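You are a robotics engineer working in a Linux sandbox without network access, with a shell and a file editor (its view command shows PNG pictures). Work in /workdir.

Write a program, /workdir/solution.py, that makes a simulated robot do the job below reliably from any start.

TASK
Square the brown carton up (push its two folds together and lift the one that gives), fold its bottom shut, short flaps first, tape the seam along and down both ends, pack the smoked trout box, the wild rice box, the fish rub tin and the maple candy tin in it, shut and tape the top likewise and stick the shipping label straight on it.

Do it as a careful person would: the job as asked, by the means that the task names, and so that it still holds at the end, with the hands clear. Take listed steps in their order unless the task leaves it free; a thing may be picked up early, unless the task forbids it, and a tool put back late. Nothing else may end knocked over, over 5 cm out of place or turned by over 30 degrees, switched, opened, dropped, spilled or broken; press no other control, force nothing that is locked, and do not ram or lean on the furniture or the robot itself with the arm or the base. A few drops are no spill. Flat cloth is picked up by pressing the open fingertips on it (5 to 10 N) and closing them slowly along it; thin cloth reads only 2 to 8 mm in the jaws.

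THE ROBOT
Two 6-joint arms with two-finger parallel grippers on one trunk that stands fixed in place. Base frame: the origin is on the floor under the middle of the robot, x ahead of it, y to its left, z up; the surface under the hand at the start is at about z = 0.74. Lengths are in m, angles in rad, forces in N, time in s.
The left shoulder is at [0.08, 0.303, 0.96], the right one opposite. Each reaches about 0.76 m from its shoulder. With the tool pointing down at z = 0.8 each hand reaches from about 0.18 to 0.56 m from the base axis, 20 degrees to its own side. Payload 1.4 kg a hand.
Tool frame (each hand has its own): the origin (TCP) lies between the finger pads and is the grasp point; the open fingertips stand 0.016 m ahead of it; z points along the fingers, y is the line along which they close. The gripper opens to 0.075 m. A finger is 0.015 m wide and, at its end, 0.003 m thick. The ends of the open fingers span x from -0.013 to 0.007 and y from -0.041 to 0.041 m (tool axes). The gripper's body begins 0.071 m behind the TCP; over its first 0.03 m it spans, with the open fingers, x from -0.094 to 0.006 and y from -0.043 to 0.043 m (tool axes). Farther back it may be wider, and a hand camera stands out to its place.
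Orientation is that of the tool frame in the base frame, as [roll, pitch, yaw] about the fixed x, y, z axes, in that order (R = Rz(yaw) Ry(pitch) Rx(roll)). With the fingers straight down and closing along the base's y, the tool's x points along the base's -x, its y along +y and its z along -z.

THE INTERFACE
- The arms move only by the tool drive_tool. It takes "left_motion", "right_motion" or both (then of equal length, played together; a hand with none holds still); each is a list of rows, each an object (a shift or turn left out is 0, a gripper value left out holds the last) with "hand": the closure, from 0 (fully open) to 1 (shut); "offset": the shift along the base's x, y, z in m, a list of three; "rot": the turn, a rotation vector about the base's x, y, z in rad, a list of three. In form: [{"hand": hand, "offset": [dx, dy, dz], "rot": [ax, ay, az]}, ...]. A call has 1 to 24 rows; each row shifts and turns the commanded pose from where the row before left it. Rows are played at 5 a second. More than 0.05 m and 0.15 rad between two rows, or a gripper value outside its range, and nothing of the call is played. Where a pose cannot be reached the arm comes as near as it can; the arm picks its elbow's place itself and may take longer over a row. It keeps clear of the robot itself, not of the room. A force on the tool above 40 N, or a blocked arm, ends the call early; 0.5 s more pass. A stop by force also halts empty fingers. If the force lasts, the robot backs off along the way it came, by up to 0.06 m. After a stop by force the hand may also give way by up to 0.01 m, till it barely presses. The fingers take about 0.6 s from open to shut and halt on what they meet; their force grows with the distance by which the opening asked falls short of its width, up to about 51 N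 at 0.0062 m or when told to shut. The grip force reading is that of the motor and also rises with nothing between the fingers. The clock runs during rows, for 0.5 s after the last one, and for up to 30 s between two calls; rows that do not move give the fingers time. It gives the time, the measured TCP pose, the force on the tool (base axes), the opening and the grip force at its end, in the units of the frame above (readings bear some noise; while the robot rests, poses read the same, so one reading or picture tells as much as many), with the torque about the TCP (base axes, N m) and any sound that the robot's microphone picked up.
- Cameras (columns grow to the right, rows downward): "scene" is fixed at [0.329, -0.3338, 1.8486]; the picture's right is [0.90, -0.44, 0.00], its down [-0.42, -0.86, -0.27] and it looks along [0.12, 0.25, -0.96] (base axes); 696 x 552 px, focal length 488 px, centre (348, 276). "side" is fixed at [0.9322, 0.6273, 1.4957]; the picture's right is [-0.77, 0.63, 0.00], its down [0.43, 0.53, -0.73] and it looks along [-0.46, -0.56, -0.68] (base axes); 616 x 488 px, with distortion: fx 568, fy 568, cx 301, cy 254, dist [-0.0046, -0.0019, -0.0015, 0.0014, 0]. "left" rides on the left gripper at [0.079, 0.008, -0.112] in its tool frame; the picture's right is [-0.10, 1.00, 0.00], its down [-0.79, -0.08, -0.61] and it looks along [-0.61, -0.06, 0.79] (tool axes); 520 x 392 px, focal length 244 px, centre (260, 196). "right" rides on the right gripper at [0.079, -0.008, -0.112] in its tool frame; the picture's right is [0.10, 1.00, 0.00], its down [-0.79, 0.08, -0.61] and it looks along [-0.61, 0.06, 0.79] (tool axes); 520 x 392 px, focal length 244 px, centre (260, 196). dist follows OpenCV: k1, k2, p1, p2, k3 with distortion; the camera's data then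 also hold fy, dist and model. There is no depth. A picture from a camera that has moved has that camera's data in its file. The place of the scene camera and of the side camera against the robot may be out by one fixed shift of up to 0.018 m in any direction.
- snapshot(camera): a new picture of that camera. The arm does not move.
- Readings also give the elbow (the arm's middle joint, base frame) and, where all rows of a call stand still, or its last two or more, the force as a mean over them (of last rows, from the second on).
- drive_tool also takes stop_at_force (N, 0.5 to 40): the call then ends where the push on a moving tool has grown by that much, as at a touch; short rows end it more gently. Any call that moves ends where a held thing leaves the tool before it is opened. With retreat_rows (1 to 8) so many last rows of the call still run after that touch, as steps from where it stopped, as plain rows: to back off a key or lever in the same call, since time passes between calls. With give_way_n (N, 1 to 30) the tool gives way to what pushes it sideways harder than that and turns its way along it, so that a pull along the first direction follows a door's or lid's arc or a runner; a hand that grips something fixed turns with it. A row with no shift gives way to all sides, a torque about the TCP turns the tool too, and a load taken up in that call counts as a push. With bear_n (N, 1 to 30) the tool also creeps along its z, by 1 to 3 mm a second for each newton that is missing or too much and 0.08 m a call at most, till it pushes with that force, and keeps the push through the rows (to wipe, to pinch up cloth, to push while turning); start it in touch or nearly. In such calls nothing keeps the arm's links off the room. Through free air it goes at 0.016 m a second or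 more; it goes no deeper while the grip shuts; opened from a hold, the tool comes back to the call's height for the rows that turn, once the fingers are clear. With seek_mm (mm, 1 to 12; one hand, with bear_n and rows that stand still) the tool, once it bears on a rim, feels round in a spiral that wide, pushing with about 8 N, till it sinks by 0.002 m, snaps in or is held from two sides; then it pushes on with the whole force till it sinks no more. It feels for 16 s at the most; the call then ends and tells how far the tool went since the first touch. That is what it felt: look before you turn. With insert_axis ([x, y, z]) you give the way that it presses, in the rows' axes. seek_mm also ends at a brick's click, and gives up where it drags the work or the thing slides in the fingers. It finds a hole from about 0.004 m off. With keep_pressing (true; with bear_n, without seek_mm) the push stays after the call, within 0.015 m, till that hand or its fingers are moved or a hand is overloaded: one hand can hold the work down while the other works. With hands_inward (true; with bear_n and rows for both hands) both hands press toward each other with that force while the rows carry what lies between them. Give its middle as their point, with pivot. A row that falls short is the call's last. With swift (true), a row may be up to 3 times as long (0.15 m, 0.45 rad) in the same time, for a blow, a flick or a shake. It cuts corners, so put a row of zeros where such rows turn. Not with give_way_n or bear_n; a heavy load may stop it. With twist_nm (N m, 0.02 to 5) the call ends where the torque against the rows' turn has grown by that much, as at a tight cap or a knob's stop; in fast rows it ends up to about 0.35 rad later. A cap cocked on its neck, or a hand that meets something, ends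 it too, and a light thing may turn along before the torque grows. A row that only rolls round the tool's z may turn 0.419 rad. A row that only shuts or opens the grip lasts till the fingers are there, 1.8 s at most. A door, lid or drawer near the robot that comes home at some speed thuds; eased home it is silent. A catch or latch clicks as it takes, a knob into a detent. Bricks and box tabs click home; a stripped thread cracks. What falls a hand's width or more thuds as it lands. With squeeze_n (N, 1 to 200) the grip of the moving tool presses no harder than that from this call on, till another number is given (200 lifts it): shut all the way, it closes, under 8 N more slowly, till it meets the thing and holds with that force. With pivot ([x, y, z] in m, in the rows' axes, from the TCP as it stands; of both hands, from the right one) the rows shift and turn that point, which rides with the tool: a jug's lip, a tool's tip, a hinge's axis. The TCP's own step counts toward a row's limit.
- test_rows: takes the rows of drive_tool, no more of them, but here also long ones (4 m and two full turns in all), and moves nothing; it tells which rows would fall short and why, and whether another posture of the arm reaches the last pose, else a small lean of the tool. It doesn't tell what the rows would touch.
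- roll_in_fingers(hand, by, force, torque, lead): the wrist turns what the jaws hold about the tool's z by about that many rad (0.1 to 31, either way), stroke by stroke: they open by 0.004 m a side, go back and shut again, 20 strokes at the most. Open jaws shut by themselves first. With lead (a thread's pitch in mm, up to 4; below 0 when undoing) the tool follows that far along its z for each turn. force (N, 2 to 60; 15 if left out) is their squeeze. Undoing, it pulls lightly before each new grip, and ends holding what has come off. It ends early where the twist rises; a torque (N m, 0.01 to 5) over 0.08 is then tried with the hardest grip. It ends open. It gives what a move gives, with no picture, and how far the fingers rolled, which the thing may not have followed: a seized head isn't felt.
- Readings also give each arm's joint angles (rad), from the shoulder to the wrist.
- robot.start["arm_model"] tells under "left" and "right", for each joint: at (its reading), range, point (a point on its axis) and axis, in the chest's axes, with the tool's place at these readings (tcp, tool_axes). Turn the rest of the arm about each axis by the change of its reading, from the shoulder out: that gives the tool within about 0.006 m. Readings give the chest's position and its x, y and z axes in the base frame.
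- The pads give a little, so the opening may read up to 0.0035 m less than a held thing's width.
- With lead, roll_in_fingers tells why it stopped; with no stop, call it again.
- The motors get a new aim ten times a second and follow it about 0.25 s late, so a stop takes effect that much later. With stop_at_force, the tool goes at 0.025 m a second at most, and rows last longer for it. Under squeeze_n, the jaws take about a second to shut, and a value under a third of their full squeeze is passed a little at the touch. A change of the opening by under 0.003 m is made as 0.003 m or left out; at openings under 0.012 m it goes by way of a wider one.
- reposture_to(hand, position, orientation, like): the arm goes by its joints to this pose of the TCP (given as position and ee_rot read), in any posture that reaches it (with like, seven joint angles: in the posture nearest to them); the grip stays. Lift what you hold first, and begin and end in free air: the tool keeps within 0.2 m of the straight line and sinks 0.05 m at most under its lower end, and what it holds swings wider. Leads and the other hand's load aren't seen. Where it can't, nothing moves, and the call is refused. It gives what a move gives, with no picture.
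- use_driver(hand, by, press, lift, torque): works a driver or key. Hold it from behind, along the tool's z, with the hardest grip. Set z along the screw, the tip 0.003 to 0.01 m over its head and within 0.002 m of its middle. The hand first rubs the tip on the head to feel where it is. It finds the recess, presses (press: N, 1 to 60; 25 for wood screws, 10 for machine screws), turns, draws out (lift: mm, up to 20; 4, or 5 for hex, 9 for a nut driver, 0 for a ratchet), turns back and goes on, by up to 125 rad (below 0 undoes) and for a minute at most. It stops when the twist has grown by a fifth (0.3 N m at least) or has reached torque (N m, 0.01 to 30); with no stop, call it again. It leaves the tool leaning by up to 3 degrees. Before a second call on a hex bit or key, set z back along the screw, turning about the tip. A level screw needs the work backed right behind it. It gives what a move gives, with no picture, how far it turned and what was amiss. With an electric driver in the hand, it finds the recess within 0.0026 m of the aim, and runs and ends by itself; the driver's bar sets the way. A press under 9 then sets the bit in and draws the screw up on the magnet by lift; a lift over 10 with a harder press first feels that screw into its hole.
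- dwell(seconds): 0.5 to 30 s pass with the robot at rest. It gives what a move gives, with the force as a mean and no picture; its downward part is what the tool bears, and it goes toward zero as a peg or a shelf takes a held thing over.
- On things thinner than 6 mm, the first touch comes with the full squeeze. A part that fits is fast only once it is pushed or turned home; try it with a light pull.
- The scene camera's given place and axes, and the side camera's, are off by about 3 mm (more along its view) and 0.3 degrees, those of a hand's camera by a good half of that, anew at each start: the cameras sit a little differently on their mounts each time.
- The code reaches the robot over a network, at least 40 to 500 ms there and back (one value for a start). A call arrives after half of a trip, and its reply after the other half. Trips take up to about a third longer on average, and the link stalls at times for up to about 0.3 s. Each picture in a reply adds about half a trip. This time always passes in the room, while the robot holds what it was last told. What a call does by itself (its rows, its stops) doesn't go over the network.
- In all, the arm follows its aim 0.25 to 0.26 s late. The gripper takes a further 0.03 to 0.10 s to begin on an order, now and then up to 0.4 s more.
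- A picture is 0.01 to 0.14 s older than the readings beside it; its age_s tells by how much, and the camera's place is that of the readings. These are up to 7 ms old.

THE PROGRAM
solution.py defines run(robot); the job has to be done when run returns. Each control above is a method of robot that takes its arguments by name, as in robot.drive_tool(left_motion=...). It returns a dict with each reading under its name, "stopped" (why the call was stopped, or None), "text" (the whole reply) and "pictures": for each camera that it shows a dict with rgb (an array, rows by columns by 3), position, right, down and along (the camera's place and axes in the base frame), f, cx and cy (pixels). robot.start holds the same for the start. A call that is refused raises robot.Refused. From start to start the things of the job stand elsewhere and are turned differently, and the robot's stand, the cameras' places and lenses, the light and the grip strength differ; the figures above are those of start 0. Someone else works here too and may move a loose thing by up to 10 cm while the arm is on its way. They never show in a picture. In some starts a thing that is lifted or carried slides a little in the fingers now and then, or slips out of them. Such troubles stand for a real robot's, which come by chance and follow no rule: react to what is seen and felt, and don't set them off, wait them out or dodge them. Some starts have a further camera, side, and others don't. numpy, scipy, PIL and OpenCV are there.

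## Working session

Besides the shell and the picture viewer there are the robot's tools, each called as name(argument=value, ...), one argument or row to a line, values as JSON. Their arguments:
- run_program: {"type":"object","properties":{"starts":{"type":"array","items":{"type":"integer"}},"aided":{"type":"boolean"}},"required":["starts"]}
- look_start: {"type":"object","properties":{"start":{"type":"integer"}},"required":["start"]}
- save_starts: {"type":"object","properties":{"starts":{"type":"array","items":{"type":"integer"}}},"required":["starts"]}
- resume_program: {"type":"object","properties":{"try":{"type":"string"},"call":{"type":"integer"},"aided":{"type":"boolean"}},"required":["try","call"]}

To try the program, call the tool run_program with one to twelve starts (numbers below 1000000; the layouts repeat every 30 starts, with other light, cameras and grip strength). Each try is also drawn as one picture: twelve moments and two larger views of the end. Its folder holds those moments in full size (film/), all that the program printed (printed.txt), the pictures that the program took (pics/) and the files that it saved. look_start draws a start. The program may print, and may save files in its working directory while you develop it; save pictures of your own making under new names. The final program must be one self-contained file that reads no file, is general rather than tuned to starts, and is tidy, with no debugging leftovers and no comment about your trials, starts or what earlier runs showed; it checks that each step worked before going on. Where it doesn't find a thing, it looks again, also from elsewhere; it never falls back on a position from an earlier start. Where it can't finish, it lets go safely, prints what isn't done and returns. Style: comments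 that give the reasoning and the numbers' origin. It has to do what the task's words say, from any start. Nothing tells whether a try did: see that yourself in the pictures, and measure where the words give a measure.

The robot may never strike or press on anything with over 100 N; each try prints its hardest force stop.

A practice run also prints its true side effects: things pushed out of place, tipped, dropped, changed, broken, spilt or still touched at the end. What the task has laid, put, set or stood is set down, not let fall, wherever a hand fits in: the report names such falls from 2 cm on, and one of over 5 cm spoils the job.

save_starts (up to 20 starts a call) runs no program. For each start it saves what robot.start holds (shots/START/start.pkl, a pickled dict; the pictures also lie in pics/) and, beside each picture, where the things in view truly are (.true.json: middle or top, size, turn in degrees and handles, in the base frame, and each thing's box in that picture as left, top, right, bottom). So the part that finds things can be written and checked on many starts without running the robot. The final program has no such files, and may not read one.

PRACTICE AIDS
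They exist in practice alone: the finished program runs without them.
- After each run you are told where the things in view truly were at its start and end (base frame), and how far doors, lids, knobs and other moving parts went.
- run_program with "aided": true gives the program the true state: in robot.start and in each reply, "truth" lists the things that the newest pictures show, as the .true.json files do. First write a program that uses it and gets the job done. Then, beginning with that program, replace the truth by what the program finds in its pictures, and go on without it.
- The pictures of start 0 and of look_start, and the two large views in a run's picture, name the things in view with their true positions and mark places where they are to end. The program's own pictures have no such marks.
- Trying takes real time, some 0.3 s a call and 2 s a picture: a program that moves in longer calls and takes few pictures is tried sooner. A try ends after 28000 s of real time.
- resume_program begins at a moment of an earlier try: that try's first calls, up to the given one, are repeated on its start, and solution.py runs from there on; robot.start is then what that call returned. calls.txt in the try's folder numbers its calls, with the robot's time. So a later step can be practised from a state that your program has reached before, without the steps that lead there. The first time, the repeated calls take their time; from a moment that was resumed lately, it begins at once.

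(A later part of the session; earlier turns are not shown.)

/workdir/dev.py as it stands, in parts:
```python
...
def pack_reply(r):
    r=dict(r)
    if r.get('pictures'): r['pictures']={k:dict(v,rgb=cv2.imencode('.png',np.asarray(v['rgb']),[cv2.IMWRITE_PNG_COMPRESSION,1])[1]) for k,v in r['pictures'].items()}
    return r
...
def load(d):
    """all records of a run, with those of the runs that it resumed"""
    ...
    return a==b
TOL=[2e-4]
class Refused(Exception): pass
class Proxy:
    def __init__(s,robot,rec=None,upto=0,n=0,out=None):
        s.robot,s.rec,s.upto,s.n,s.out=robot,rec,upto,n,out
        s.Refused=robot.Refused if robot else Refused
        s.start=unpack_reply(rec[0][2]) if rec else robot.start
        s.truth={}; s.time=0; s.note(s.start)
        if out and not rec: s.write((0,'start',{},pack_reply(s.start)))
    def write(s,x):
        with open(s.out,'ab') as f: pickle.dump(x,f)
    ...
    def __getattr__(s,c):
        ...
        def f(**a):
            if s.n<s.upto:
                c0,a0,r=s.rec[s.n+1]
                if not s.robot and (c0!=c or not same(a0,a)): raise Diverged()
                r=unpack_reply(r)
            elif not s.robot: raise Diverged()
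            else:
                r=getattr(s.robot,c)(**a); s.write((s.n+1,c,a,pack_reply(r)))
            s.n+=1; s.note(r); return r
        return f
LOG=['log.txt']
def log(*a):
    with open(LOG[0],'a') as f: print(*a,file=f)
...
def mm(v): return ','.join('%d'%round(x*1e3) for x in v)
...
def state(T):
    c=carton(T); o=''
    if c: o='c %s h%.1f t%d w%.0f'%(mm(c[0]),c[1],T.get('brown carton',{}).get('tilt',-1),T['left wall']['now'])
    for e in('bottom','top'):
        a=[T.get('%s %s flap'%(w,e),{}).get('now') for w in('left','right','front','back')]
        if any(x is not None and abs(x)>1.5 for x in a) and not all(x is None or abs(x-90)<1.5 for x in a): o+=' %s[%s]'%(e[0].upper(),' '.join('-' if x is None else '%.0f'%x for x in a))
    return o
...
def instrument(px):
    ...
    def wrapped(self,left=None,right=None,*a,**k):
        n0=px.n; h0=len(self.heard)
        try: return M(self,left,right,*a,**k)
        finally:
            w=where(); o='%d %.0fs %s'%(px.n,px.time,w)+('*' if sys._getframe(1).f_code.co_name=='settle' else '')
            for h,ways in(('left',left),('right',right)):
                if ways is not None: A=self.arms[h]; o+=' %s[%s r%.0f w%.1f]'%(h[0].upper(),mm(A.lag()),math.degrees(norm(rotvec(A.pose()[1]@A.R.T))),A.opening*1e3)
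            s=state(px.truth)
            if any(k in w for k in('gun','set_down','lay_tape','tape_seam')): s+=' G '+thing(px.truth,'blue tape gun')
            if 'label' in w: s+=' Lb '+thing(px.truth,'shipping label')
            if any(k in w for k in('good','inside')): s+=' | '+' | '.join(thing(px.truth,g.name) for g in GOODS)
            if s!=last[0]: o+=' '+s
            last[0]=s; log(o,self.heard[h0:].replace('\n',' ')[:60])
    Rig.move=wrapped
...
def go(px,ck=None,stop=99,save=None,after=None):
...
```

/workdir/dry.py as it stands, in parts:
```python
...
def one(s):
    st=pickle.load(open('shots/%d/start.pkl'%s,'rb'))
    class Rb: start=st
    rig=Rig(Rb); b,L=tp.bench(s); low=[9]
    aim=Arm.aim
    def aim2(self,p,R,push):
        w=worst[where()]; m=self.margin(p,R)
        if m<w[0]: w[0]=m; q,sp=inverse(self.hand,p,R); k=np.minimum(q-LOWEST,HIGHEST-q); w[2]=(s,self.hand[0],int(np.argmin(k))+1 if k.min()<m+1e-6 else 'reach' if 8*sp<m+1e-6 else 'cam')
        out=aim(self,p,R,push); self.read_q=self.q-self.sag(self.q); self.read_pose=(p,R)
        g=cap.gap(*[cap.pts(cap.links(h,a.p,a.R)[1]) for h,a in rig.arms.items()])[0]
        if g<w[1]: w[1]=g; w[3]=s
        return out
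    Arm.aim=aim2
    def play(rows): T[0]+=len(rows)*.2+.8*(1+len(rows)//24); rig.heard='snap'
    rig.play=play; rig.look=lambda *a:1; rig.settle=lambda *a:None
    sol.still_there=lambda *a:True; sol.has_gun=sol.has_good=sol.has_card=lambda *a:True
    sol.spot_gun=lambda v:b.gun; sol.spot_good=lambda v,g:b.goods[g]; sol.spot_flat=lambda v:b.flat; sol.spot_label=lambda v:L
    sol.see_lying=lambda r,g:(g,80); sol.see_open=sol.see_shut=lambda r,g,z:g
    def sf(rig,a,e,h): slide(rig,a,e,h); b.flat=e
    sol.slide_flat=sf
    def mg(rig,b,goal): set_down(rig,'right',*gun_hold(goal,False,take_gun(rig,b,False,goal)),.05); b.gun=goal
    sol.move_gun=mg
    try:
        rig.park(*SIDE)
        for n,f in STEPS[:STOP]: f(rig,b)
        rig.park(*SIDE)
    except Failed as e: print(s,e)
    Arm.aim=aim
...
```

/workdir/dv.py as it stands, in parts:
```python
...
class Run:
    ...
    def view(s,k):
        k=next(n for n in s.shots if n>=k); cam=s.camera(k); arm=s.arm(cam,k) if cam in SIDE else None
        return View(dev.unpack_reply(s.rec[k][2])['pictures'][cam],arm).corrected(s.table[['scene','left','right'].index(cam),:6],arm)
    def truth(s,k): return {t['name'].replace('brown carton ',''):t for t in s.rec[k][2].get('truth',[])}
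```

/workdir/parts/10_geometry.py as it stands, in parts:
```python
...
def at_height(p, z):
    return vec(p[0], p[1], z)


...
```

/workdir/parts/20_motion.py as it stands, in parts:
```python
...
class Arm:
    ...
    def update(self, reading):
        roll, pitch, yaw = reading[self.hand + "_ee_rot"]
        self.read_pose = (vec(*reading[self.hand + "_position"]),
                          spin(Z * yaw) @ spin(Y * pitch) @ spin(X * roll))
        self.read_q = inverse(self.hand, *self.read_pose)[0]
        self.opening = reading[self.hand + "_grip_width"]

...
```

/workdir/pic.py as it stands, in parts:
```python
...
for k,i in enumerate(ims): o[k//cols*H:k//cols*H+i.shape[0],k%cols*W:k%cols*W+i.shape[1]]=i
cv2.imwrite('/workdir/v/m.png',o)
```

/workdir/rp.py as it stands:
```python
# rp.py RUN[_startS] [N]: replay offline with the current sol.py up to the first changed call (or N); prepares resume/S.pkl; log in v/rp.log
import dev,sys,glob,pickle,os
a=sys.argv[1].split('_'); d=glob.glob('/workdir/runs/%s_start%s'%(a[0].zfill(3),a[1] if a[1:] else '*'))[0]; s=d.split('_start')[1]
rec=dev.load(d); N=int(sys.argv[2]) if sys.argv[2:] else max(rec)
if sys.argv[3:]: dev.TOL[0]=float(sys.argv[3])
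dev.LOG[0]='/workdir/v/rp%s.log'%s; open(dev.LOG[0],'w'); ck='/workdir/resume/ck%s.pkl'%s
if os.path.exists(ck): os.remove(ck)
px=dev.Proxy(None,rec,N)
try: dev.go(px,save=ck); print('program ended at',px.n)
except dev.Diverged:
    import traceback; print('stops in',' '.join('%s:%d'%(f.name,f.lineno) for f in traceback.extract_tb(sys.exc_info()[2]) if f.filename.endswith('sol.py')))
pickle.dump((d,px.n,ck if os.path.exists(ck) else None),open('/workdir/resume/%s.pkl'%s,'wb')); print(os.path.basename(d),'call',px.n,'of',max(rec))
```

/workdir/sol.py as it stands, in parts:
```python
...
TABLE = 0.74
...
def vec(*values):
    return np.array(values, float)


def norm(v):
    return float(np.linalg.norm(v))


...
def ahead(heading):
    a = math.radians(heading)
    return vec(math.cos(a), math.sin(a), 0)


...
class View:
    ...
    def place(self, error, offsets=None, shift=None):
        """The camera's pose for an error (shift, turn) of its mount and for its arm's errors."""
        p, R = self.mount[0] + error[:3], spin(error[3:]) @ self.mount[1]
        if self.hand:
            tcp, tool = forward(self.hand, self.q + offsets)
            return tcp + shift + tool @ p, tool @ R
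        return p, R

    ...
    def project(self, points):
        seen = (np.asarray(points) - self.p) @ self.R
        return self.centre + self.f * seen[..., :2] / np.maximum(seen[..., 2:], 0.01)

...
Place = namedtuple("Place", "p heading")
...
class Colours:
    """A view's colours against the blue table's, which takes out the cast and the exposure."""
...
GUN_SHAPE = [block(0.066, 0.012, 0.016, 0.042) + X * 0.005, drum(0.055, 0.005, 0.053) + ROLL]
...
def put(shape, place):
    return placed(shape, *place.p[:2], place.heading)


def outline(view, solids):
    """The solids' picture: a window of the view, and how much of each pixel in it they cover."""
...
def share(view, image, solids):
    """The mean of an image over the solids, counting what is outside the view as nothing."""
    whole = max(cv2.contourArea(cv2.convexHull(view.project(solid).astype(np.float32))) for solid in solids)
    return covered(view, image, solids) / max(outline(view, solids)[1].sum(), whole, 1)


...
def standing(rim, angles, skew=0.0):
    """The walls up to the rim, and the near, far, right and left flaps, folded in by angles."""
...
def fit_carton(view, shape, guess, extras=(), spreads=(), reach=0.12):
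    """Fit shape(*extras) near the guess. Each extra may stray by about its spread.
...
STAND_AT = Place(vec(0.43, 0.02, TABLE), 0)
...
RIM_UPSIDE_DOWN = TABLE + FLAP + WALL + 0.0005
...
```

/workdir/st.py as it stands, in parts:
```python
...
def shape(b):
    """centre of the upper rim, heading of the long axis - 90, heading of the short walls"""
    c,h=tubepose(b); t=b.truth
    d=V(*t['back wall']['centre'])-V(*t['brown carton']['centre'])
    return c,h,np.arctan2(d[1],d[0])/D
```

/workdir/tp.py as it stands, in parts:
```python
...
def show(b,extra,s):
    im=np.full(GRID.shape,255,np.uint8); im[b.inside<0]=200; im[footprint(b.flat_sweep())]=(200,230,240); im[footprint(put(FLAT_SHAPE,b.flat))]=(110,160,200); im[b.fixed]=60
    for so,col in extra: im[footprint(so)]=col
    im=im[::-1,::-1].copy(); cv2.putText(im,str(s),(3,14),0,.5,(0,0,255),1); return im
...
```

```bash
cd /workdir && ./py - <<'E'
s=open('dev.py').read()
s=s.replace("""                r=getattr(s.robot,c)(**a); s.write((s.n+1,c,a,pack_reply(r)))
""","""                r=getattr(s.robot,c)(**a); s.real+=1; s.write((s.n+1,c,a,dict(pack_reply(r),real=s.real)))
                for cam in SNAPS.get(s.n+1,()): s.peek(cam,'%d'%(s.n+1))
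""")
s=s.replace("""    def write(s,x):""","""    def peek(s,cam,name):
        s.real+=1
        try: cv2.imwrite('peek_%s_%s.png'%(name,cam),np.asarray(s.robot.snapshot(camera=cam)['pictures'][cam]['rgb'])[...,::-1])
        except s.Refused: s.real-=1
    def write(s,x):""")
s=s.replace("s.truth={}; s.time=0;","s.real=rec[upto][2].get('real',upto) if rec else 0; s.truth={}; s.time=0;")
s=s.replace("TOL=[2e-4]","TOL=[2e-4]; SNAPS={}; PEEK={}")
s=s.replace("""            last[0]=s; log(o,""","""            if px.robot and px.n>px.upto:
                for key,cams in PEEK.items():
                    if w.startswith(key) and sys._getframe(1).f_code.co_name!='settle':
                        for cam in cams: px.peek(cam,'%d'%px.n)
            last[0]=s; log(o,""")
open('dev.py','w').write(s)
s=open('rp.py').read()
s=s.replace("print(os.path.basename(d),'call',px.n,'of',max(rec))","print(os.path.basename(d),'n',px.n,'of',max(rec),'-> resume call',rec[px.n][2].get('real',px.n))")
open('rp.py','w').write(s)
E
cat > pk2.py <<'E'
# pk2.py RUN_S cols scale [x0 y0 x1 y1] [pattern]: montage of peeks
import sys,glob,cv2,numpy as np,os
a=sys.argv[1].split('_'); d=glob.glob('/workdir/runs/%s_start%s'%(a[0].zfill(3),a[1] if a[1:] else '*'))[0]
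cols,sc=int(sys.argv[2]),float(sys.argv[3]); r=sys.argv[4:]; crop=None
if len(r)>=4 and r[0].isdigit() and r[3].isdigit(): crop=list(map(int,r[:4])); r=r[4:]
fs=sum([sorted(glob.glob(d+'/peek_%s.png'%p)) for p in (r or['*'])],[]); ims=[]
for f in fs:
    im=cv2.imread(f)
    if crop: im=im[crop[1]:crop[3],crop[0]:crop[2]]
    im=cv2.resize(im,None,fx=sc,fy=sc,interpolation=cv2.INTER_AREA if sc<1 else cv2.INTER_CUBIC); cv2.putText(im,os.path.basename(f)[5:-4],(3,14),0,.5,(0,0,255),1); ims.append(im)
h,w=max(i.shape[0] for i in ims),max(i.shape[1] for i in ims); M=np.zeros((h*((len(ims)-1)//cols+1),w*cols,3),np.uint8)
for k,i in enumerate(ims): M[k//cols*h:k//cols*h+i.shape[0],k%cols*w:k%cols*w+i.shape[1]]=i
cv2.imwrite('/workdir/v/m.png',M); print(len(ims),M.shape)
E
./py rp.py 82_2 191; ls runs/082_start2 runs/082_start2/pics | tail -20; cat > solution.py <<'E'
import sys; sys.path.insert(0,'/workdir')
import dev
dev.SNAPS.update({192:('side','right'),193:('side','right'),194:('side','right')})
def run(robot):
    P=dev.Proxy.write
    def w(s,x):
        P(s,x)
        if x[0]==196: raise SystemExit
    dev.Proxy.write=w
    try: dev.run(robot,5)
    except SystemExit: pass
E
```

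```text
stops in shut_bottom:1647 fold_shut:1554 fold_long_flaps:1508 move:298 play:316 call:271
082_start2 n 191 of 246 -> resume call 191
250_scene.json
250_scene.png
253_right.json
253_right.png
257_scene.json
257_scene.png
260_right.json
260_right.png
264_scene.json
264_scene.png
267_right.json
267_right.png
271_scene.json
271_scene.png
275_right.json
275_right.png
277_scene.json
277_scene.png
278_side.json
278_side.png
```

```bash
cd /workdir && head -8 runs/082_start2/calls.txt | cut -c1-150; tail -5 runs/082_start2/calls.txt | cut -c1-150; wc -l runs/082_start2/calls.txt; sed -n 188,194p runs/082_start2/calls.txt | cut -c1-150; grep -n "^19[0-3] " runs/082_start2/log.txt | cut -c1-60
```

```text
1 3.7 s drive_tool
2 3.9 s snapshot
3 8.7 s drive_tool
4 8.9 s snapshot
5 11.9 s drive_tool
6 12.1 s snapshot
7 15.7 s drive_tool
8 15.9 s snapshot
242 490.3 s drive_tool
243 490.5 s snapshot
244 492.1 s drive_tool
245 492.3 s snapshot
246 492.7 s snapshot
246 runs/082_start2/calls.txt
188 374.7 s drive_tool
189 375.6 s drive_tool
190 379.2 s drive_tool
191 381.9 s drive_tool
192 386.2 s drive_tool
193 387.3 s drive_tool
194 388.6 s drive_tool
186:190 379s fold_short_flaps:1496 L[-3,4,1 r1 w35.5] c 460,
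187:191 382s fold_short_flaps:1497 R[-1,1,-4 r1 w70.2] c 460
188:192 386s fold_long_flaps:1508 R[-1,0,1 r0 w55.3] c 461,-
189:193 387s fold_long_flaps:1510 R[2,1,3 r0 w55.3] 
```

resume_program(
  try="082_start2",
  call=191,
  aided=true,
)

```text
start 2: the program ran to its end; ended at 394 s after 11 calls; force stops 0; side effects: post carton is still touched; post carton left bottom is still touched; post carton front bottom is still touched; picture: runs/083_start2/film.png
truly, at the start (base frame, m): brown carton middle [0.442, -0.006, 0.742], turned -77.0 degrees; smoked trout box middle [0.325, 0.241, 0.754], turned 119.0 degrees; brown carton inside top [0.399, -0.016, 0.823], turned -77.0 degrees; wild rice box middle [0.462, 0.411, 0.758], turned 36.0 degrees; fish rub tin middle [0.47, 0.194, 0.759], turned 95.0 degrees; maple candy tin middle [0.607, 0.275, 0.759], turned 88.0 degrees; shipping label middle [0.552, -0.555, 0.815], turned -110.0 degrees; blue tape gun middle [0.405, -0.379, 0.769], turned 1.0 degrees; label feeder middle [0.577, -0.564, 0.777], turned -110.0 degrees; brown carton right bottom flap middle [0.4, -0.211, 0.745], turned to -0.0 degrees (shut 90.0, open 0.0); brown carton back bottom flap middle [0.39, -0.182, 0.751], turned to 0.0 degrees (shut 90.0, open 0.0); brown carton right wall middle [0.486, -0.191, 0.745], turned to 2.0 degrees (shut 90.0, open 0.0); brown carton back wall middle [0.479, -0.161, 0.751], turned to 178.0 degrees (shut 90.0, open 0.0)
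truly, at the end (base frame, m): brown carton middle [0.377, -0.113, 0.871], turned -96.0 degrees; smoked trout box middle [0.333, 0.359, 0.754], turned 150.0 degrees; brown carton inside top [0.459, -0.122, 0.916], turned -96.0 degrees; wild rice box middle [0.462, 0.411, 0.758], turned 36.0 degrees; fish rub tin middle [0.362, 0.458, 0.759], turned 95.0 degrees; maple candy tin middle [0.526, 0.34, 0.759], turned 89.0 degrees; shipping label middle [0.552, -0.555, 0.815], turned -110.0 degrees; brown carton front bottom flap middle [0.374, -0.113, 0.963], turned to -5.4 degrees (shut 90.0, open 0.0); brown carton left bottom flap middle [0.468, -0.048, 0.91], turned to 101.4 degrees (shut 90.0, open 0.0); brown carton left wall middle [0.471, -0.008, 0.871], turned to 91.6 degrees (shut 90.0, open 0.0); brown carton right bottom flap middle [0.45, -0.19, 0.914], turned to 95.4 degrees (shut 90.0, open 0.0); brown carton back bottom flap middle [0.545, -0.126, 0.963], turned to -5.8 degrees (shut 90.0, open 0.0); brown carton back wall middle [0.541, -0.125, 0.872], turned to 88.4 degrees (shut 90.0, open 0.0); brown carton left top flap middle [0.471, -0.008, 0.784], turned to 0.0 degrees (shut 90.0, open 0.0); brown carton front top flap middle [0.377, -0.113, 0.78], turned to -0.4 degrees (shut 90.0, open 0.0); brown carton right top flap middle [0.447, -0.231, 0.784], turned to 0.0 degrees (shut 90.0, open 0.0)
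truly, parts that move: brown carton right bottom flap turns from 90 (shut) to 0 (open) degrees: -0 at the start, -0.1 to 156.8 on the way, 95.4 at the end; brown carton back bottom flap turns from 90 (shut) to 0 (open) degrees: 0 at the start, -19.8 to 2.5 on the way, -5.8 at the end; brown carton right wall turns from 90 (shut) to 0 (open) degrees: 2 at the start, 2 to 135 on the way, 91 at the end; brown carton back wall turns from 90 (shut) to 0 (open) degrees: 178 at the start, 45 to 178 on the way, 88.4 at the end; brown carton left bottom flap turns from 90 (shut) to 0 (open) degrees: 0 at the start, -5.4 to 129.1 on the way, 101.4 at the end; brown carton left wall turns from 90 (shut) to 0 (open) degrees: 2 at the start, 2 to 135 on the way, 91.6 at the end; brown carton left top flap turns from 90 (shut) to 0 (open) degrees: 0 at the start, 0 to 0 on the way, 0 at the end; brown carton front top flap turns from 90 (shut) to 0 (open) degrees: 0 at the start, -0.4 to 0.8 on the way, -0.4 at the end
```

```bash
cd /workdir && ./py pk2.py 83 3 0.9 '*side' '*right'
```

```text
6 (878, 1662, 3)
```

View /workdir/v/m.png

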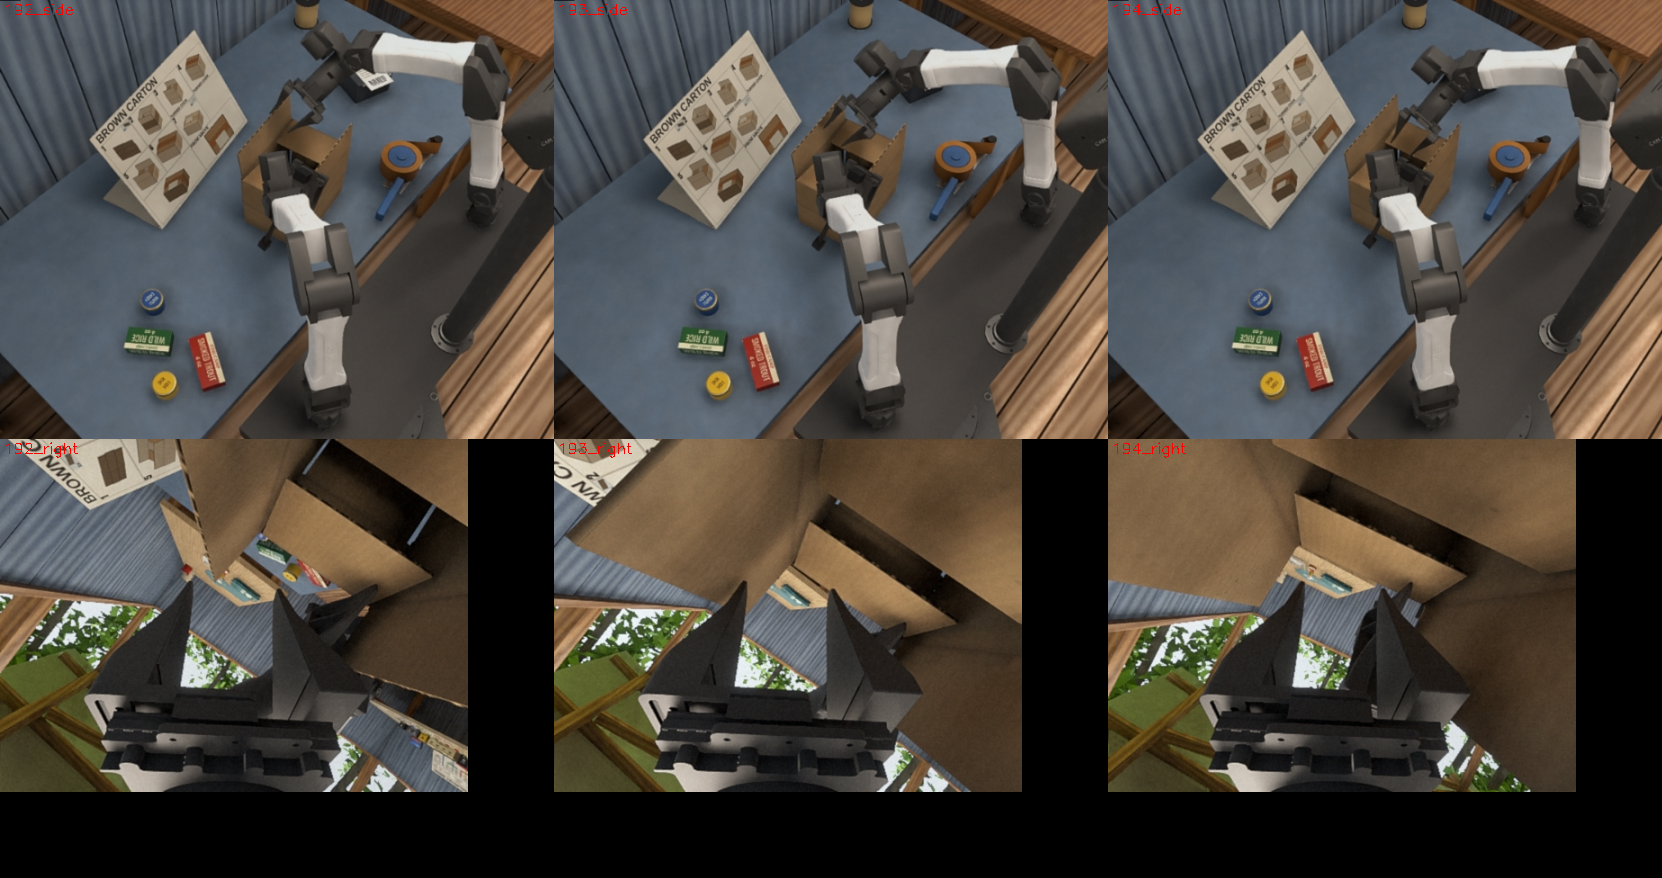

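```bash
cd /workdir && n=$(grep -h '^== 4' runs/082_start8/log.txt | sed 's/.*call \([0-9]*\).*/\1/'); W=150 ./lg 82_8 $n $((n+32)); echo; n=$(grep -h '^== 4' runs/082_start19/log.txt | sed 's/.*call \([0-9]*\).*/\1/'); W=150 ./lg 82_19 $n $((n+42))
```

```text
163 stand_up:1377 R[29,4,-7 r8 w37.7] 
== 4 fold its bottom shut (call 163, 306 s)
164 carry_by_flaps:1441 R[0,0,-2 r0 w37.7] 
165 = fit_carton (422,32 h0.6 (2 -1 2.5 -2 -15.8) 0.917) T 
166 carry_by_flaps:1444 L[-1,2,0 r0 w60.5] R[0,0,0 r0 w59.8] c 423,33,871 h0.5 t90 w74 B[0 -0 0 -2] 
167 carry_by_flaps:1445 L[1,0,-3 r0 w60.5] R[-2,0,-2 r0 w59.8] 
169 = still_there True 
170 carry_by_flaps:1448 L[0,1,-1 r0 w60.5] R[1,-1,-2 r0 w59.8] 
171 carry_by_flaps:1449 L[0,1,-1 r0 w2.5] R[1,-1,-2 r0 w2.5] c 436,31,872 h8.0 t90 w83 B[0 1 0 -2] 
172 carry_by_flaps:1451 L[-4,3,-2 r0 w2.5] R[-1,0,-5 r1 w2.5] c 462,-101,873 h12.7 t90 w82 B[-0 0 0 -2] 
173 carry_by_flaps:1452 L[-3,2,1 r0 w2.5] R[-1,0,-3 r1 w2.5] c 462,-101,872 h12.4 t90 w82 B[-0 0 0 -2] 
175 fold_short_flaps:1478 L[2,1,-1 r0 w2.5] R[1,-1,-1 r0 w55.2] c 464,-105,871 h11.3 t90 w83 B[-5 0 0 -2] 
177 fold_short_flaps:1479 R[14,5,47 r7 w54.5] c 475,-96,871 h14.5 t90 w81 B[-5 68 0 -18] 
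178 fold_short_flaps:1480 R[0,0,2 r0 w75.0] c 468,-98,871 h10.8 t90 w85 B[-5 36 0 -6] 
179 fold_short_flaps:1482 R[0,3,0 r1 w75.0] c 468,-101,871 h11.1 t90 w84 B[-6 56 0 -6] 
180 fold_short_flaps:1483 R[-4,13,1 r3 w66.2] c 466,-110,873 h9.5 t89 w83 B[-8 56 0 -6] T[- 0 2 -] 
181 fold_short_flaps:1492 L[-2,1,0 r0 w55.0] c 471,-117,877 h7.4 t89 w84 B[-1 58 0 -6] 
183 fold_short_flaps:1493 L[7,13,48 r4 w54.7] c 473,-136,872 h5.4 t90 w84 B[10 58 0 -6] 
184 fold_short_flaps:1494 L[-1,2,-3 r1 w35.2] c 473,-128,885 h5.4 t89 w84 B[1 63 -1 -6] 
187 fold_short_flaps:1496 L[17,0,23 r6 w35.2] c 488,-130,872 h-3.6 t90 w93 B[11 55 -6 -6] 
188 fold_short_flaps:1497 R[0,-3,-6 r1 w69.7] c 488,-128,872 h-2.8 t90 w96 B[12 37 -6 -6] 
189 fold_long_flaps:1508 R[-1,-2,-1 r0 w54.5] c 488,-128,872 h-2.8 t90 w96 B[11 37 -6 -6] 
192 fold_long_flaps:1510 R[0,1,2 r0 w54.5] c 488,-128,872 h-2.8 t90 w96 B[11 36 -6 -6] 
193 fold_long_flaps:1514 L[21,-3,19 r7 w35.0] R[-25,8,-16 r7 w49.7] c 491,-130,871 h-2.6 t90 w96 B[10 36 -6 -6] 
194 fold_long_flaps:1514 L[28,1,16 r8 w35.0] R[-37,10,-20 r11 w49.5] c 480,-140,871 h-12.7 t90 w98 B[6 36 -7 -6] 
195 fold_long_flaps:1514 L[26,4,8 r7 w35.0] R[-40,6,-22 r12 w49.5] c 454,-156,872 h-23.2 t90 w94 B[1 38 -6 -6] 

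130 stand_up:1377 R[29,-1,5 r9 w37.8] 
== 4 fold its bottom shut (call 130, 309 s)
131 carry_by_flaps:1441 R[1,-2,0 r0 w37.8] 
132 = fit_carton (418,38 h-0.2 (2.5 -46 3.75 -0.75 -16.3) 0.858) T 
133 carry_by_flaps:1444 L[-1,1,2 r0 w59.5] R[0,-1,0 r1 w59.5] c 418,40,871 h-0.8 t90 w73 B[0 0 0 -2] 
134 carry_by_flaps:1445 L[2,2,-2 r0 w59.5] R[0,0,0 r0 w59.5] 
137 = still_there True 
138 carry_by_flaps:1448 L[0,0,3 r0 w59.5] R[-1,-1,-1 r0 w59.5] 
139 carry_by_flaps:1449 L[-1,0,2 r0 w2.6] R[-2,-2,-3 r0 w2.6] c 402,38,872 h8.2 t90 w82 B[-0 -0 0 -2] 
140 carry_by_flaps:1451 L[-3,-2,1 r1 w2.6] R[0,-3,-2 r1 w2.6] c 434,-108,876 h14.0 t90 w81 B[-1 -1 0 -2] 
141 carry_by_flaps:1452 L[-2,-1,3 r1 w2.6] R[1,-2,-2 r0 w2.6] c 434,-107,874 h14.3 t90 w81 B[-1 -0 0 -2] 
144 fold_short_flaps:1478 L[1,1,1 r1 w2.6] R[0,0,0 r0 w55.0] c 434,-106,873 h13.2 t90 w81 B[-5 -0 0 -2] 
146 fold_short_flaps:1479 R[22,-10,42 r9 w54.7] c 446,-97,871 h16.3 t90 w78 B[-5 57 0 -16] T[- -0 - 5] 
147 fold_short_flaps:1480 R[1,-5,-1 r1 w74.9] c 434,-98,872 h11.1 t90 w83 B[-4 30 0 -5] 
150 fold_short_flaps:1482 R[-1,9,4 r2 w74.9] c 434,-101,871 h10.8 t90 w84 B[-6 53 0 -5] 
151 fold_short_flaps:1483 R[-2,3,28 r4 w34.6] c 432,-106,872 h10.1 t90 w83 B[-8 26 0 -4] T[- -0 2 -] 
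152 fold_short_flaps:1492 L[-1,0,-2 r0 w55.4] c 432,-110,871 h10.6 t90 w79 B[-1 25 0 -4] 
154 fold_short_flaps:1493 L[7,24,43 r5 w55.4] c 434,-117,871 h12.2 t90 w75 B[15 25 -2 -5] 
155 fold_short_flaps:1494 L[-2,0,-3 r1 w35.5] c 437,-122,875 h11.4 t89 w75 B[5 29 -1 -6] T[- -0 - 2] 
157 fold_short_flaps:1496 L[5,-14,41 r7 w35.5] c 444,-118,871 h8.2 t90 w80 B[56 26 -11 -5] T[- -0 - 2] 
158 fold_short_flaps:1497 R[-3,-2,-3 r1 w69.8] c 438,-110,872 h8.2 t90 w86 B[71 30 -3 -4] 
159 fold_long_flaps:1508 R[-1,-2,-1 r0 w55.0] 
162 fold_long_flaps:1510 R[1,-2,0 r0 w55.0] 
163 fold_long_flaps:1514 L[8,-7,21 r4 w35.8] R[-6,5,-5 r2 w50.2] c 429,-108,873 h5.6 t89 w92 B[75 30 -2 4] T[0 - 2 -] 
164 fold_long_flaps:1514 L[9,-6,19 r4 w35.8] R[-11,4,-5 r3 w50.6] c 418,-109,872 h5.4 t89 w92 B[76 30 -1 4] T[0 - 9 -] 
165 fold_long_flaps:1514 L[12,-5,17 r4 w35.8] R[-10,1,-6 r3 w50.6] c 398,-113,870 h2.0 t89 w92 B[76 30 -1 4] 
166 fold_long_flaps:1514 L[14,-3,14 r4 w35.5] R[-1,-1,1 r1 w50.2] c 392,-114,870 h-0.3 t89 w92 B[81 30 -1 4] 
167 fold_long_flaps:1514 L[6,-1,9 r1 w35.5] R[30,-2,27 r9 w50.2] c 410,-114,871 h-0.3 t90 w92 B[90 30 -1 4] T[0 - - 10] 
168 fold_long_flaps:1515 R[30,-2,27 r10 w50.2] 
169 fold_long_flaps:1516 R[3,-4,-5 r1 w49.9] c 404,-116,872 h0.3 t89 w90 B[92 30 -1 0] T[0 - 6 -] 
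170 fold_long_flaps:1524 R[-20,12,64 r9 w9.0] c 448,-119,869 h1.8 t91 w92 B[93 31 -12 4] T[2 - -9 -] 
171 fold_long_flaps:1525 L[15,7,2 r4 w59.8] c 446,-119,869 h2.8 t91 w92 B[93 31 -7 4] T[2 - - 18] 
172 fold_long_flaps:1530 L[21,1,3 r5 w60.2] R[-20,14,65 r9 w9.3] c 446,-119,869 h2.8 t91 w92 B[93 31 -2 4] T[2 - - 18] 
```

```bash
cd /workdir && n=$(grep -h '^== 4' runs/082_start21/log.txt | sed 's/.*call \([0-9]*\).*/\1/'); W=150 ./lg 82_21 $n $((n+56))
```

```text
157 stand_up:1377 R[33,2,8 r9 w37.8] 
== 4 fold its bottom shut (call 157, 298 s)
159 carry_by_flaps:1441 R[2,-1,-1 r0 w37.8] 
160 = fit_carton (423,40 h-0.6 (0.75 2.75 0 8.75 -13.7) 0.675) T 
161 carry_by_flaps:1444 L[1,0,4 r0 w59.6] R[1,1,0 r0 w59.6] c 421,39,871 h0.5 t90 w75 B[-0 -0 0 -2] 
162 carry_by_flaps:1445 L[2,-1,-4 r0 w59.6] R[-1,-1,1 r0 w59.6] 
164 = still_there True 
165 carry_by_flaps:1448 L[0,0,-1 r0 w59.6] R[0,0,-2 r0 w59.6] 
166 carry_by_flaps:1449 L[0,0,-1 r0 w2.5] R[0,-1,-3 r0 w2.5] c 425,40,872 h3.1 t90 w87 B[1 1 0 -2] 
167 carry_by_flaps:1451 L[-1,1,-2 r1 w2.5] R[0,-2,-6 r1 w2.5] c 452,-104,872 h8.5 t90 w87 B[0 0 0 -2] 
168 carry_by_flaps:1452 L[0,1,1 r0 w2.5] R[1,-1,-3 r0 w2.5] c 453,-104,871 h8.7 t90 w86 B[1 0 0 -2] 
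171 fold_short_flaps:1478 L[1,1,0 r0 w2.5] R[1,2,-1 r0 w55.2] c 453,-106,871 h8.7 t90 w86 B[-5 0 0 -2] 
173 fold_short_flaps:1479 R[4,-2,0 r1 w55.2] c 458,-104,871 h8.5 t90 w88 B[-6 122 0 -5] 
174 fold_short_flaps:1480 R[1,-1,1 r0 w75.0] c 458,-104,871 h8.5 t90 w87 B[-6 67 0 -5] 
175 fold_short_flaps:1482 R[1,-2,0 r0 w75.0] c 458,-104,871 h8.7 t90 w88 B[-6 126 0 -5] 
176 fold_short_flaps:1483 R[2,1,-1 r1 w22.1] c 458,-100,871 h9.0 t90 w87 B[-5 157 0 -5] 
177 fold_short_flaps:1492 L[1,3,-1 r1 w54.6] c 457,-102,871 h9.3 t90 w86 B[1 157 0 -5] 
179 fold_short_flaps:1493 L[7,2,12 r2 w54.3] c 458,-104,871 h8.5 t90 w90 B[126 157 1 -5] 
180 fold_short_flaps:1494 L[2,1,-3 r1 w34.7] c 458,-104,871 h8.5 t90 w90 B[73 157 1 -5] 
182 fold_short_flaps:1496 L[-1,1,-2 r1 w34.7] c 458,-104,871 h8.5 t90 w90 B[110 157 1 -] 
183 fold_short_flaps:1497 R[0,-1,-1 r1 w70.0] c 458,-104,871 h8.5 t90 w90 B[110 96 1 -5] 
184 fold_long_flaps:1508 R[0,-1,-2 r0 w54.9] 
186 fold_long_flaps:1510 R[3,0,7 r1 w54.9] c 460,-104,871 h8.5 t90 w90 B[110 96 0 -6] 
187 fold_long_flaps:1514 L[9,4,-1 r2 w34.7] R[-22,6,-17 r7 w50.1] c 464,-103,871 h7.9 t90 w90 B[106 96 1 -5] 
188 fold_long_flaps:1514 L[19,6,0 r5 w34.7] R[-38,9,-22 r11 w49.8] c 470,-108,871 h3.3 t90 w90 B[104 96 -3 -5] 
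189 fold_long_flaps:1514 L[19,4,1 r4 w34.7] R[-41,6,-24 r12 w49.8] c 458,-122,871 h-5.6 t90 w90 B[104 96 -5 -5] 
190 fold_long_flaps:1514 L[17,3,2 r4 w34.7] R[-33,-5,-28 r11 w49.8] c 456,-122,872 h-5.6 t89 w90 B[104 96 -4 -5] 
191 fold_long_flaps:1514 L[6,-1,2 r2 w34.7] R[-16,-14,-33 r8 w50.1] c 456,-123,871 h-5.6 t90 w89 B[106 102 -2 -5] 
192 fold_long_flaps:1515 R[-16,-14,-33 r8 w50.1] 
193 fold_long_flaps:1516 R[2,0,-2 r0 w50.1] c 456,-123,871 h-5.6 t90 w89 B[106 96 -2 -5] 
194 fold_long_flaps:1524 R[11,7,21 r5] c 486,-112,871 h2.6 t90 w88 B[106 96 -1 -5] T[- - 0 2] 
195 fold_long_flaps:1525 L[0,1,0 r0 w59.6] c 486,-112,871 h2.3 t90 w88 B[73 96 -1 -5] T[- 0 - 2] 
196 fold_long_flaps:1530 L[24,3,7 r5 w59.6] R[-24,2,-11 r6] c 485,-113,871 h2.0 t90 w88 B[72 97 -0 -5] 
197 fold_long_flaps:1530 L[34,6,5 r7 w59.6] R[-46,2,-24 r12] c 498,-119,871 h-3.6 t90 w88 B[72 104 1 -5] 
198 fold_long_flaps:1530 L[35,10,-1 r7 w59.6] R[-55,1,-33 r15] c 504,-120,871 h-6.9 t90 w90 B[72 110 2 -5] 
199 fold_long_flaps:1530 L[20,25,-33 r7 w59.6] R[-55,1,-33 r15] c 506,-120,871 h-6.9 t90 w90 B[72 110 2 -5] 
200 fold_long_flaps:1530 L[2,32,-48 r10 w59.6] R[-46,1,-31 r13] c 506,-121,871 h-6.7 t90 w89 B[72 107 2 -5] 
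201 fold_long_flaps:1530 L[-3,28,-33 r8 w59.9] R[-29,3,-23 r8] c 506,-121,871 h-6.9 t90 w90 B[72 99 2 -5] T[- - -1 2] 
202 fold_long_flaps:1530 L[-1,20,-13 r5 w59.9] R[-9,3,-12 r3] c 508,-123,871 h-6.9 t90 w91 B[73 96 6 -5] T[0 - - 2] 
203 fold_long_flaps:1532 L[-1,20,-13 r5 w59.9] 
204 fold_long_flaps:1540 L[0,2,0 r0 w54.6] R[0,1,-6 r1] c 508,-130,871 h-5.6 t90 w91 B[73 96 1 -5] T[0 - - 2] 
205 fold_long_flaps:1543 R[0,-1,-2 r1] c 508,-130,871 h-5.6 t90 w91 B[73 96 1 -5] 
207 fold_long_flaps:1545 L[0,0,2 r1 w54.6] c 510,-128,871 h-5.4 t90 w92 B[106 96 4 -5] 
== 5 tape its bottom (call 207, 395 s)
208 tape_seam:1632 R[0,1,0 r1] c 510,-128,871 h-5.4 t90 w92 B[106 96 4 -5] G - 
209 = fit_carton (522,-128 h-6.2 () 0.514) T c 510,-128,871 h-5.4 t90 w92 B[106 96 4 -5]
210 = spot_gun 273,-221 h-65.2 T -
212 take_gun:1101 R[1,0,0 r0 w54.9] B[106 96 4 -5] G 273,-222,769 y-65 t0 
213 = still_there True 
```

```bash
cd /workdir && cat dv.py && ./py - <<'E'
from dv import *
from sol import *
r=Run('82_2'); ims=[]
for k in (218,221):
    v=r.view(k); c=Colours(v); im=v.rgb.copy(); 
    pl=Place(vec(.267,-.257,TABLE),-80.6)
    print(share(v,c.table,put(GUN_SHAPE,pl)))
    im2=im.copy(); im2[c.table]=(im2[c.table]*.5+(0,100,0)).astype(np.uint8)
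    for s in put(GUN_SHAPE,pl):
        for i in (im,im2): cv2.polylines(i,[cv2.convexHull(v.project(s).astype(np.int32))],1,(255,0,0),1)
    if k==218:
        q=v.project(pl.p).astype(int); im=cv2.resize(im[q[1]-60:q[1]+70,q[0]-50:q[0]+123],(520,392)); im2=cv2.resize(im2[q[1]-60:q[1]+70,q[0]-50:q[0]+123],(520,392))
    ims.append(np.hstack([im,im2]))
cv2.imwrite('v/m.png',np.vstack(ims)[...,::-1])
E
```

```text
# views out of records: R=Run('81_0'); R.view(call); R.truth(call)
import dev,glob,pickle,os,sol
from sol import *
from dev import mm,show
class Run:
    def __init__(s,r):
        run,st=r.split('_'); s.dir=glob.glob('/workdir/runs/%s_start%s'%(run.zfill(3),st))[0]; s.rec=dev.load(s.dir); s.name=r
        ks=[k for k in sorted(s.rec) if s.rec[k][0]=='snapshot']; s.shots=ks
        im=[list(dev.unpack_reply(s.rec[k][2])['pictures'].values())[0]['rgb'] for k in ks[:19]]
        s.table=pickle.load(open('/workdir/v/adj_%x.pkl'%int(sum(int(v[::7,::7].sum())*(i+1) for i,v in enumerate(im))),'rb'))[0]
    def arm(s,hand,k):
        while hand+'_position' not in s.rec[k][2]: k-=1
        a=Arm(hand,s.rec[k][2]); row=s.table[1+(hand=='right')]; a.offsets,a.shift=row[6:12],row[12:]; return a
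    def camera(s,k): return s.rec[k][1]['camera']
    def view(s,k):
        k=next(n for n in s.shots if n>=k); cam=s.camera(k); arm=s.arm(cam,k) if cam in SIDE else None
        return View(dev.unpack_reply(s.rec[k][2])['pictures'][cam],arm).corrected(s.table[['scene','left','right'].index(cam),:6],arm)
    def truth(s,k): return {t['name'].replace('brown carton ',''):t for t in s.rec[k][2].get('truth',[])}
0.041542914
0.11381815964802788
```

View /workdir/v/m.png

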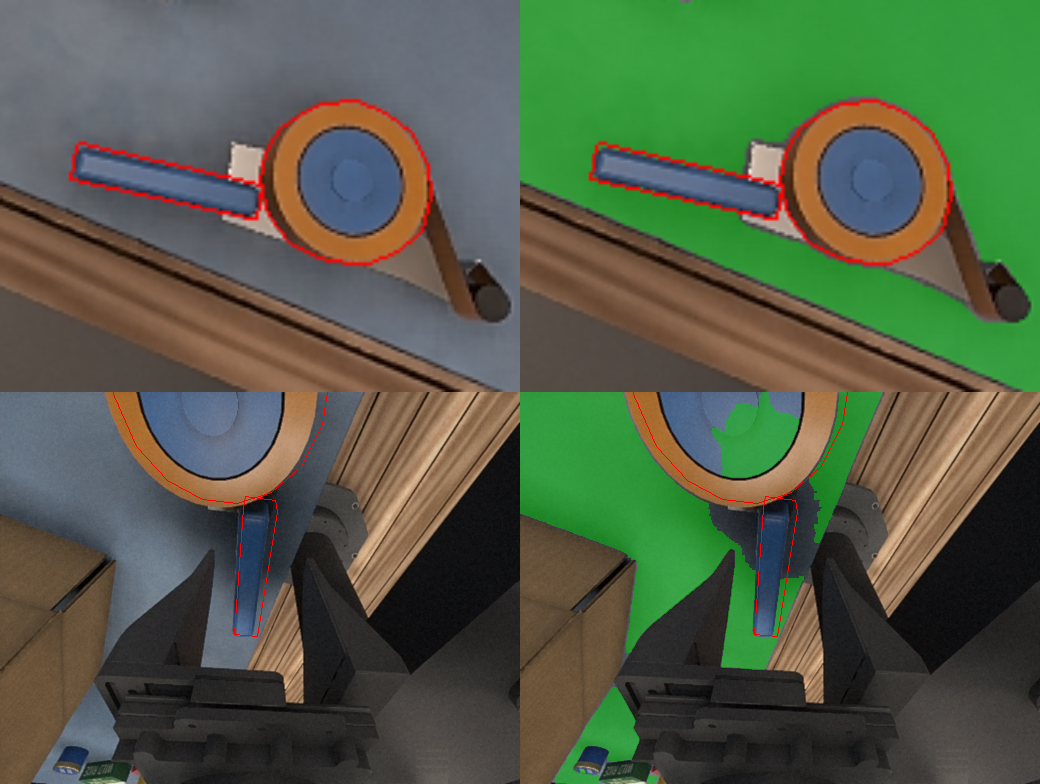

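```bash
cd /workdir && cat > tst.py <<'E'
import dev,sol,glob,sys
from sol import *
def depth(view,shape,place):
    window, mask = outline(view, put(shape, place))
    table = Colours(view).table[window]
    patches, _ = ndimage.label(table)
    outside = np.isin(patches, patches[(mask < .5) & table])
    return ndimage.distance_transform_edt(mask > .5)[outside].max(initial=0)*norm(place.p - view.p) / view.f
F=sol.still_there
def st(view,shape,place):
    r=F(view,shape,place)
    o=[min(depth(view,shape,Place(place.p+ahead(a)*d,place.heading)) for a in range(0,360,45)) for d in (.015,.03,.06)]
    print('%s %s %s %.0f | %s'%(sys._getframe(2).f_code.co_name,view.hand,r,depth(view,shape,place)*1e3,dev.mm(o)),end=' ;; ')
    return r
sol.still_there=st; st.__name__='still_there'
d=sys.argv[1]; rec=dev.load(d); dev.LOG[0]='/dev/null'; dev.TOL[0]=9
try: dev.go(dev.Proxy(None,rec,max(rec)))
except dev.Diverged: pass
print()
E
for d in runs/082_start*; do ./py tst.py $d > v/t_$(basename $d) & done; wait; cat v/t_082*
```

```text
take_gun right True 5 | 4,11,21 ;; take_good left True 4 | 10,25,29 ;; slide_flat None True 4 | 13,24,48 ;; open_folds None True 4 | 10,10,10 ;; stand_up None True 8 | 11,14,14 ;; carry_by_flaps None True 18 | 7,10,3 ;; 
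take_gun right True 4 | 4,9,19 ;; take_good left True 1 | 11,21,29 ;; take_good left True 1 | 15,29,30 ;; take_good left True 4 | 15,25,30 ;; slide_flat None True 2 | 12,24,46 ;; open_folds None True 2 | 12,22,41 ;; stand_up None True 5 | 12,24,46 ;; carry_by_flaps None True 2 | 3,20,30 ;; take_gun right False 9 | 8,33,13 ;; take_gun right False 9 | 8,31,13 ;; take_gun right False 9 | 8,34,13 ;; take_gun right False 8 | 8,35,13 ;; 
take_gun right True 4 | 10,18,20 ;; take_good left True 5 | 10,19,29 ;; take_good left True 5 | 13,21,29 ;; slide_flat None True 4 | 12,25,50 ;; slide_flat None True 5 | 11,15,25 ;; open_folds None True 4 | 13,18,16 ;; stand_up None True 4 | 0,0,2 ;; carry_by_flaps None True 18 | 9,9,20 ;; take_gun right True 6 | 8,2,9 ;; 
take_gun right True 3 | 6,10,18 ;; take_good left True 2 | 12,22,29 ;; take_good left True 2 | 15,29,29 ;; take_good left True 4 | 16,31,30 ;; slide_flat None True 4 | 11,24,49 ;; slide_flat None True 4 | 13,24,44 ;; open_folds None True 4 | 13,24,44 ;; stand_up None True 4 | 13,27,50 ;; carry_by_flaps None True 17 | 7,20,34 ;; 
```

```bash
cd /workdir && ./py - <<'E'
from dv import *
import time
ims=[]
for n,k,ang,g in (('82_2',168,0,STAND_AT),('82_8',169,0,STAND_AT),('82_19',137,0,STAND_AT),('82_21',164,0,STAND_AT)):
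    r=Run(n); v=r.view(k); t=time.time()
    place,e,m=fit_carton(v,lambda *e: standing(RIM_UPSIDE_DOWN,e[:4],e[4]),g,(0,)*5,(8,8,8,8,6))
    print(n,show(place),show(e),'%.2f'%m,dev.state(r.truth(k)),'%.1fs'%(time.time()-t),v.p.round(2))
    im=cv2.resize(v.rgb,None,fx=2,fy=2)
    for s in put(standing(RIM_UPSIDE_DOWN,e[:4],e[4]),place): cv2.polylines(im,[cv2.convexHull((v.project(s)*2+.5).astype(np.int32))],1,(255,0,0),1)
    q=(v.project(at_height(place.p,.9))*2).astype(int); ims.append(im[q[1]-170:q[1]+170,q[0]-200:q[0]+200])
cv2.imwrite('v/m.png',np.hstack(ims)[...,::-1])
import pickle
for s in range(30):
    p=pickle.load(open('shots/%d/start.pkl'%s,'rb'))['pictures']['scene']['position']; print(s,np.round(p,2),end='; ')
E
```

```text
82_2 416,31 h0.0 (2 -2 1.5 -1.5 -13.1) 0.60 c 420,30,871 h0.3 t90 w74 B[0 -0 0 -3] 0.4s [ 0.15 -0.12  1.9 ]
82_8 420,39 h-0.8 (4 -2.25 -11.8 0.75 -11.2) 0.67 c 423,33,871 h0.5 t90 w74 B[0 -0 0 -2] 0.6s [ 0.13 -0.06  1.85]
82_19 417,40 h-1.9 (3.75 -39.2 2.5 0.5 -13.9) 0.70 c 418,40,871 h-0.8 t90 w73 B[0 0 0 -2] 0.6s [-0.01 -0.12  1.83]
82_21 421,20 h1.9 (5 2 1 0 0.75) 0.29 c 421,39,871 h0.5 t90 w75 B[-0 -0 0 -2] 0.3s [0.53 0.09 1.91]
0 [ 0.33 -0.33  1.85]; 1 [0.24 0.18 1.89]; 2 [ 0.15 -0.13  1.89]; 3 [0.12 0.3  1.85]; 4 [0.25 0.06 1.93]; 5 [0.19 0.22 1.81]; 6 [0.1  0.26 1.83]; 7 [0.23 0.23 1.85]; 8 [ 0.12 -0.05  1.85]; 9 [0.27 0.34 1.8 ]; 10 [ 0.32 -0.03  1.85]; 11 [0.18 0.12 1.76]; 12 [0.58 0.16 2.19]; 13 [-0.   -0.14  2.19]; 14 [ 0.11 -0.14  2.24]; 15 [0.53 0.14 1.92]; 16 [ 0.13 -0.28  1.79]; 17 [0.18 0.2  2.12]; 18 [ 0.12 -0.3   1.87]; 19 [-0.01 -0.11  1.84]; 20 [ 0.22 -0.34  1.85]; 21 [0.52 0.1  1.91]; 22 [0.07 0.3  2.14]; 23 [0.64 0.08 1.86]; 24 [ 0.14 -0.11  2.18]; 25 [ 0.04 -0.21  1.78]; 26 [ 0.22 -0.18  1.78]; 27 [0.34 0.07 1.86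]; 28 [0.28 0.04 1.92]; 29 [ 0.31 -0.1   1.83]; 
```

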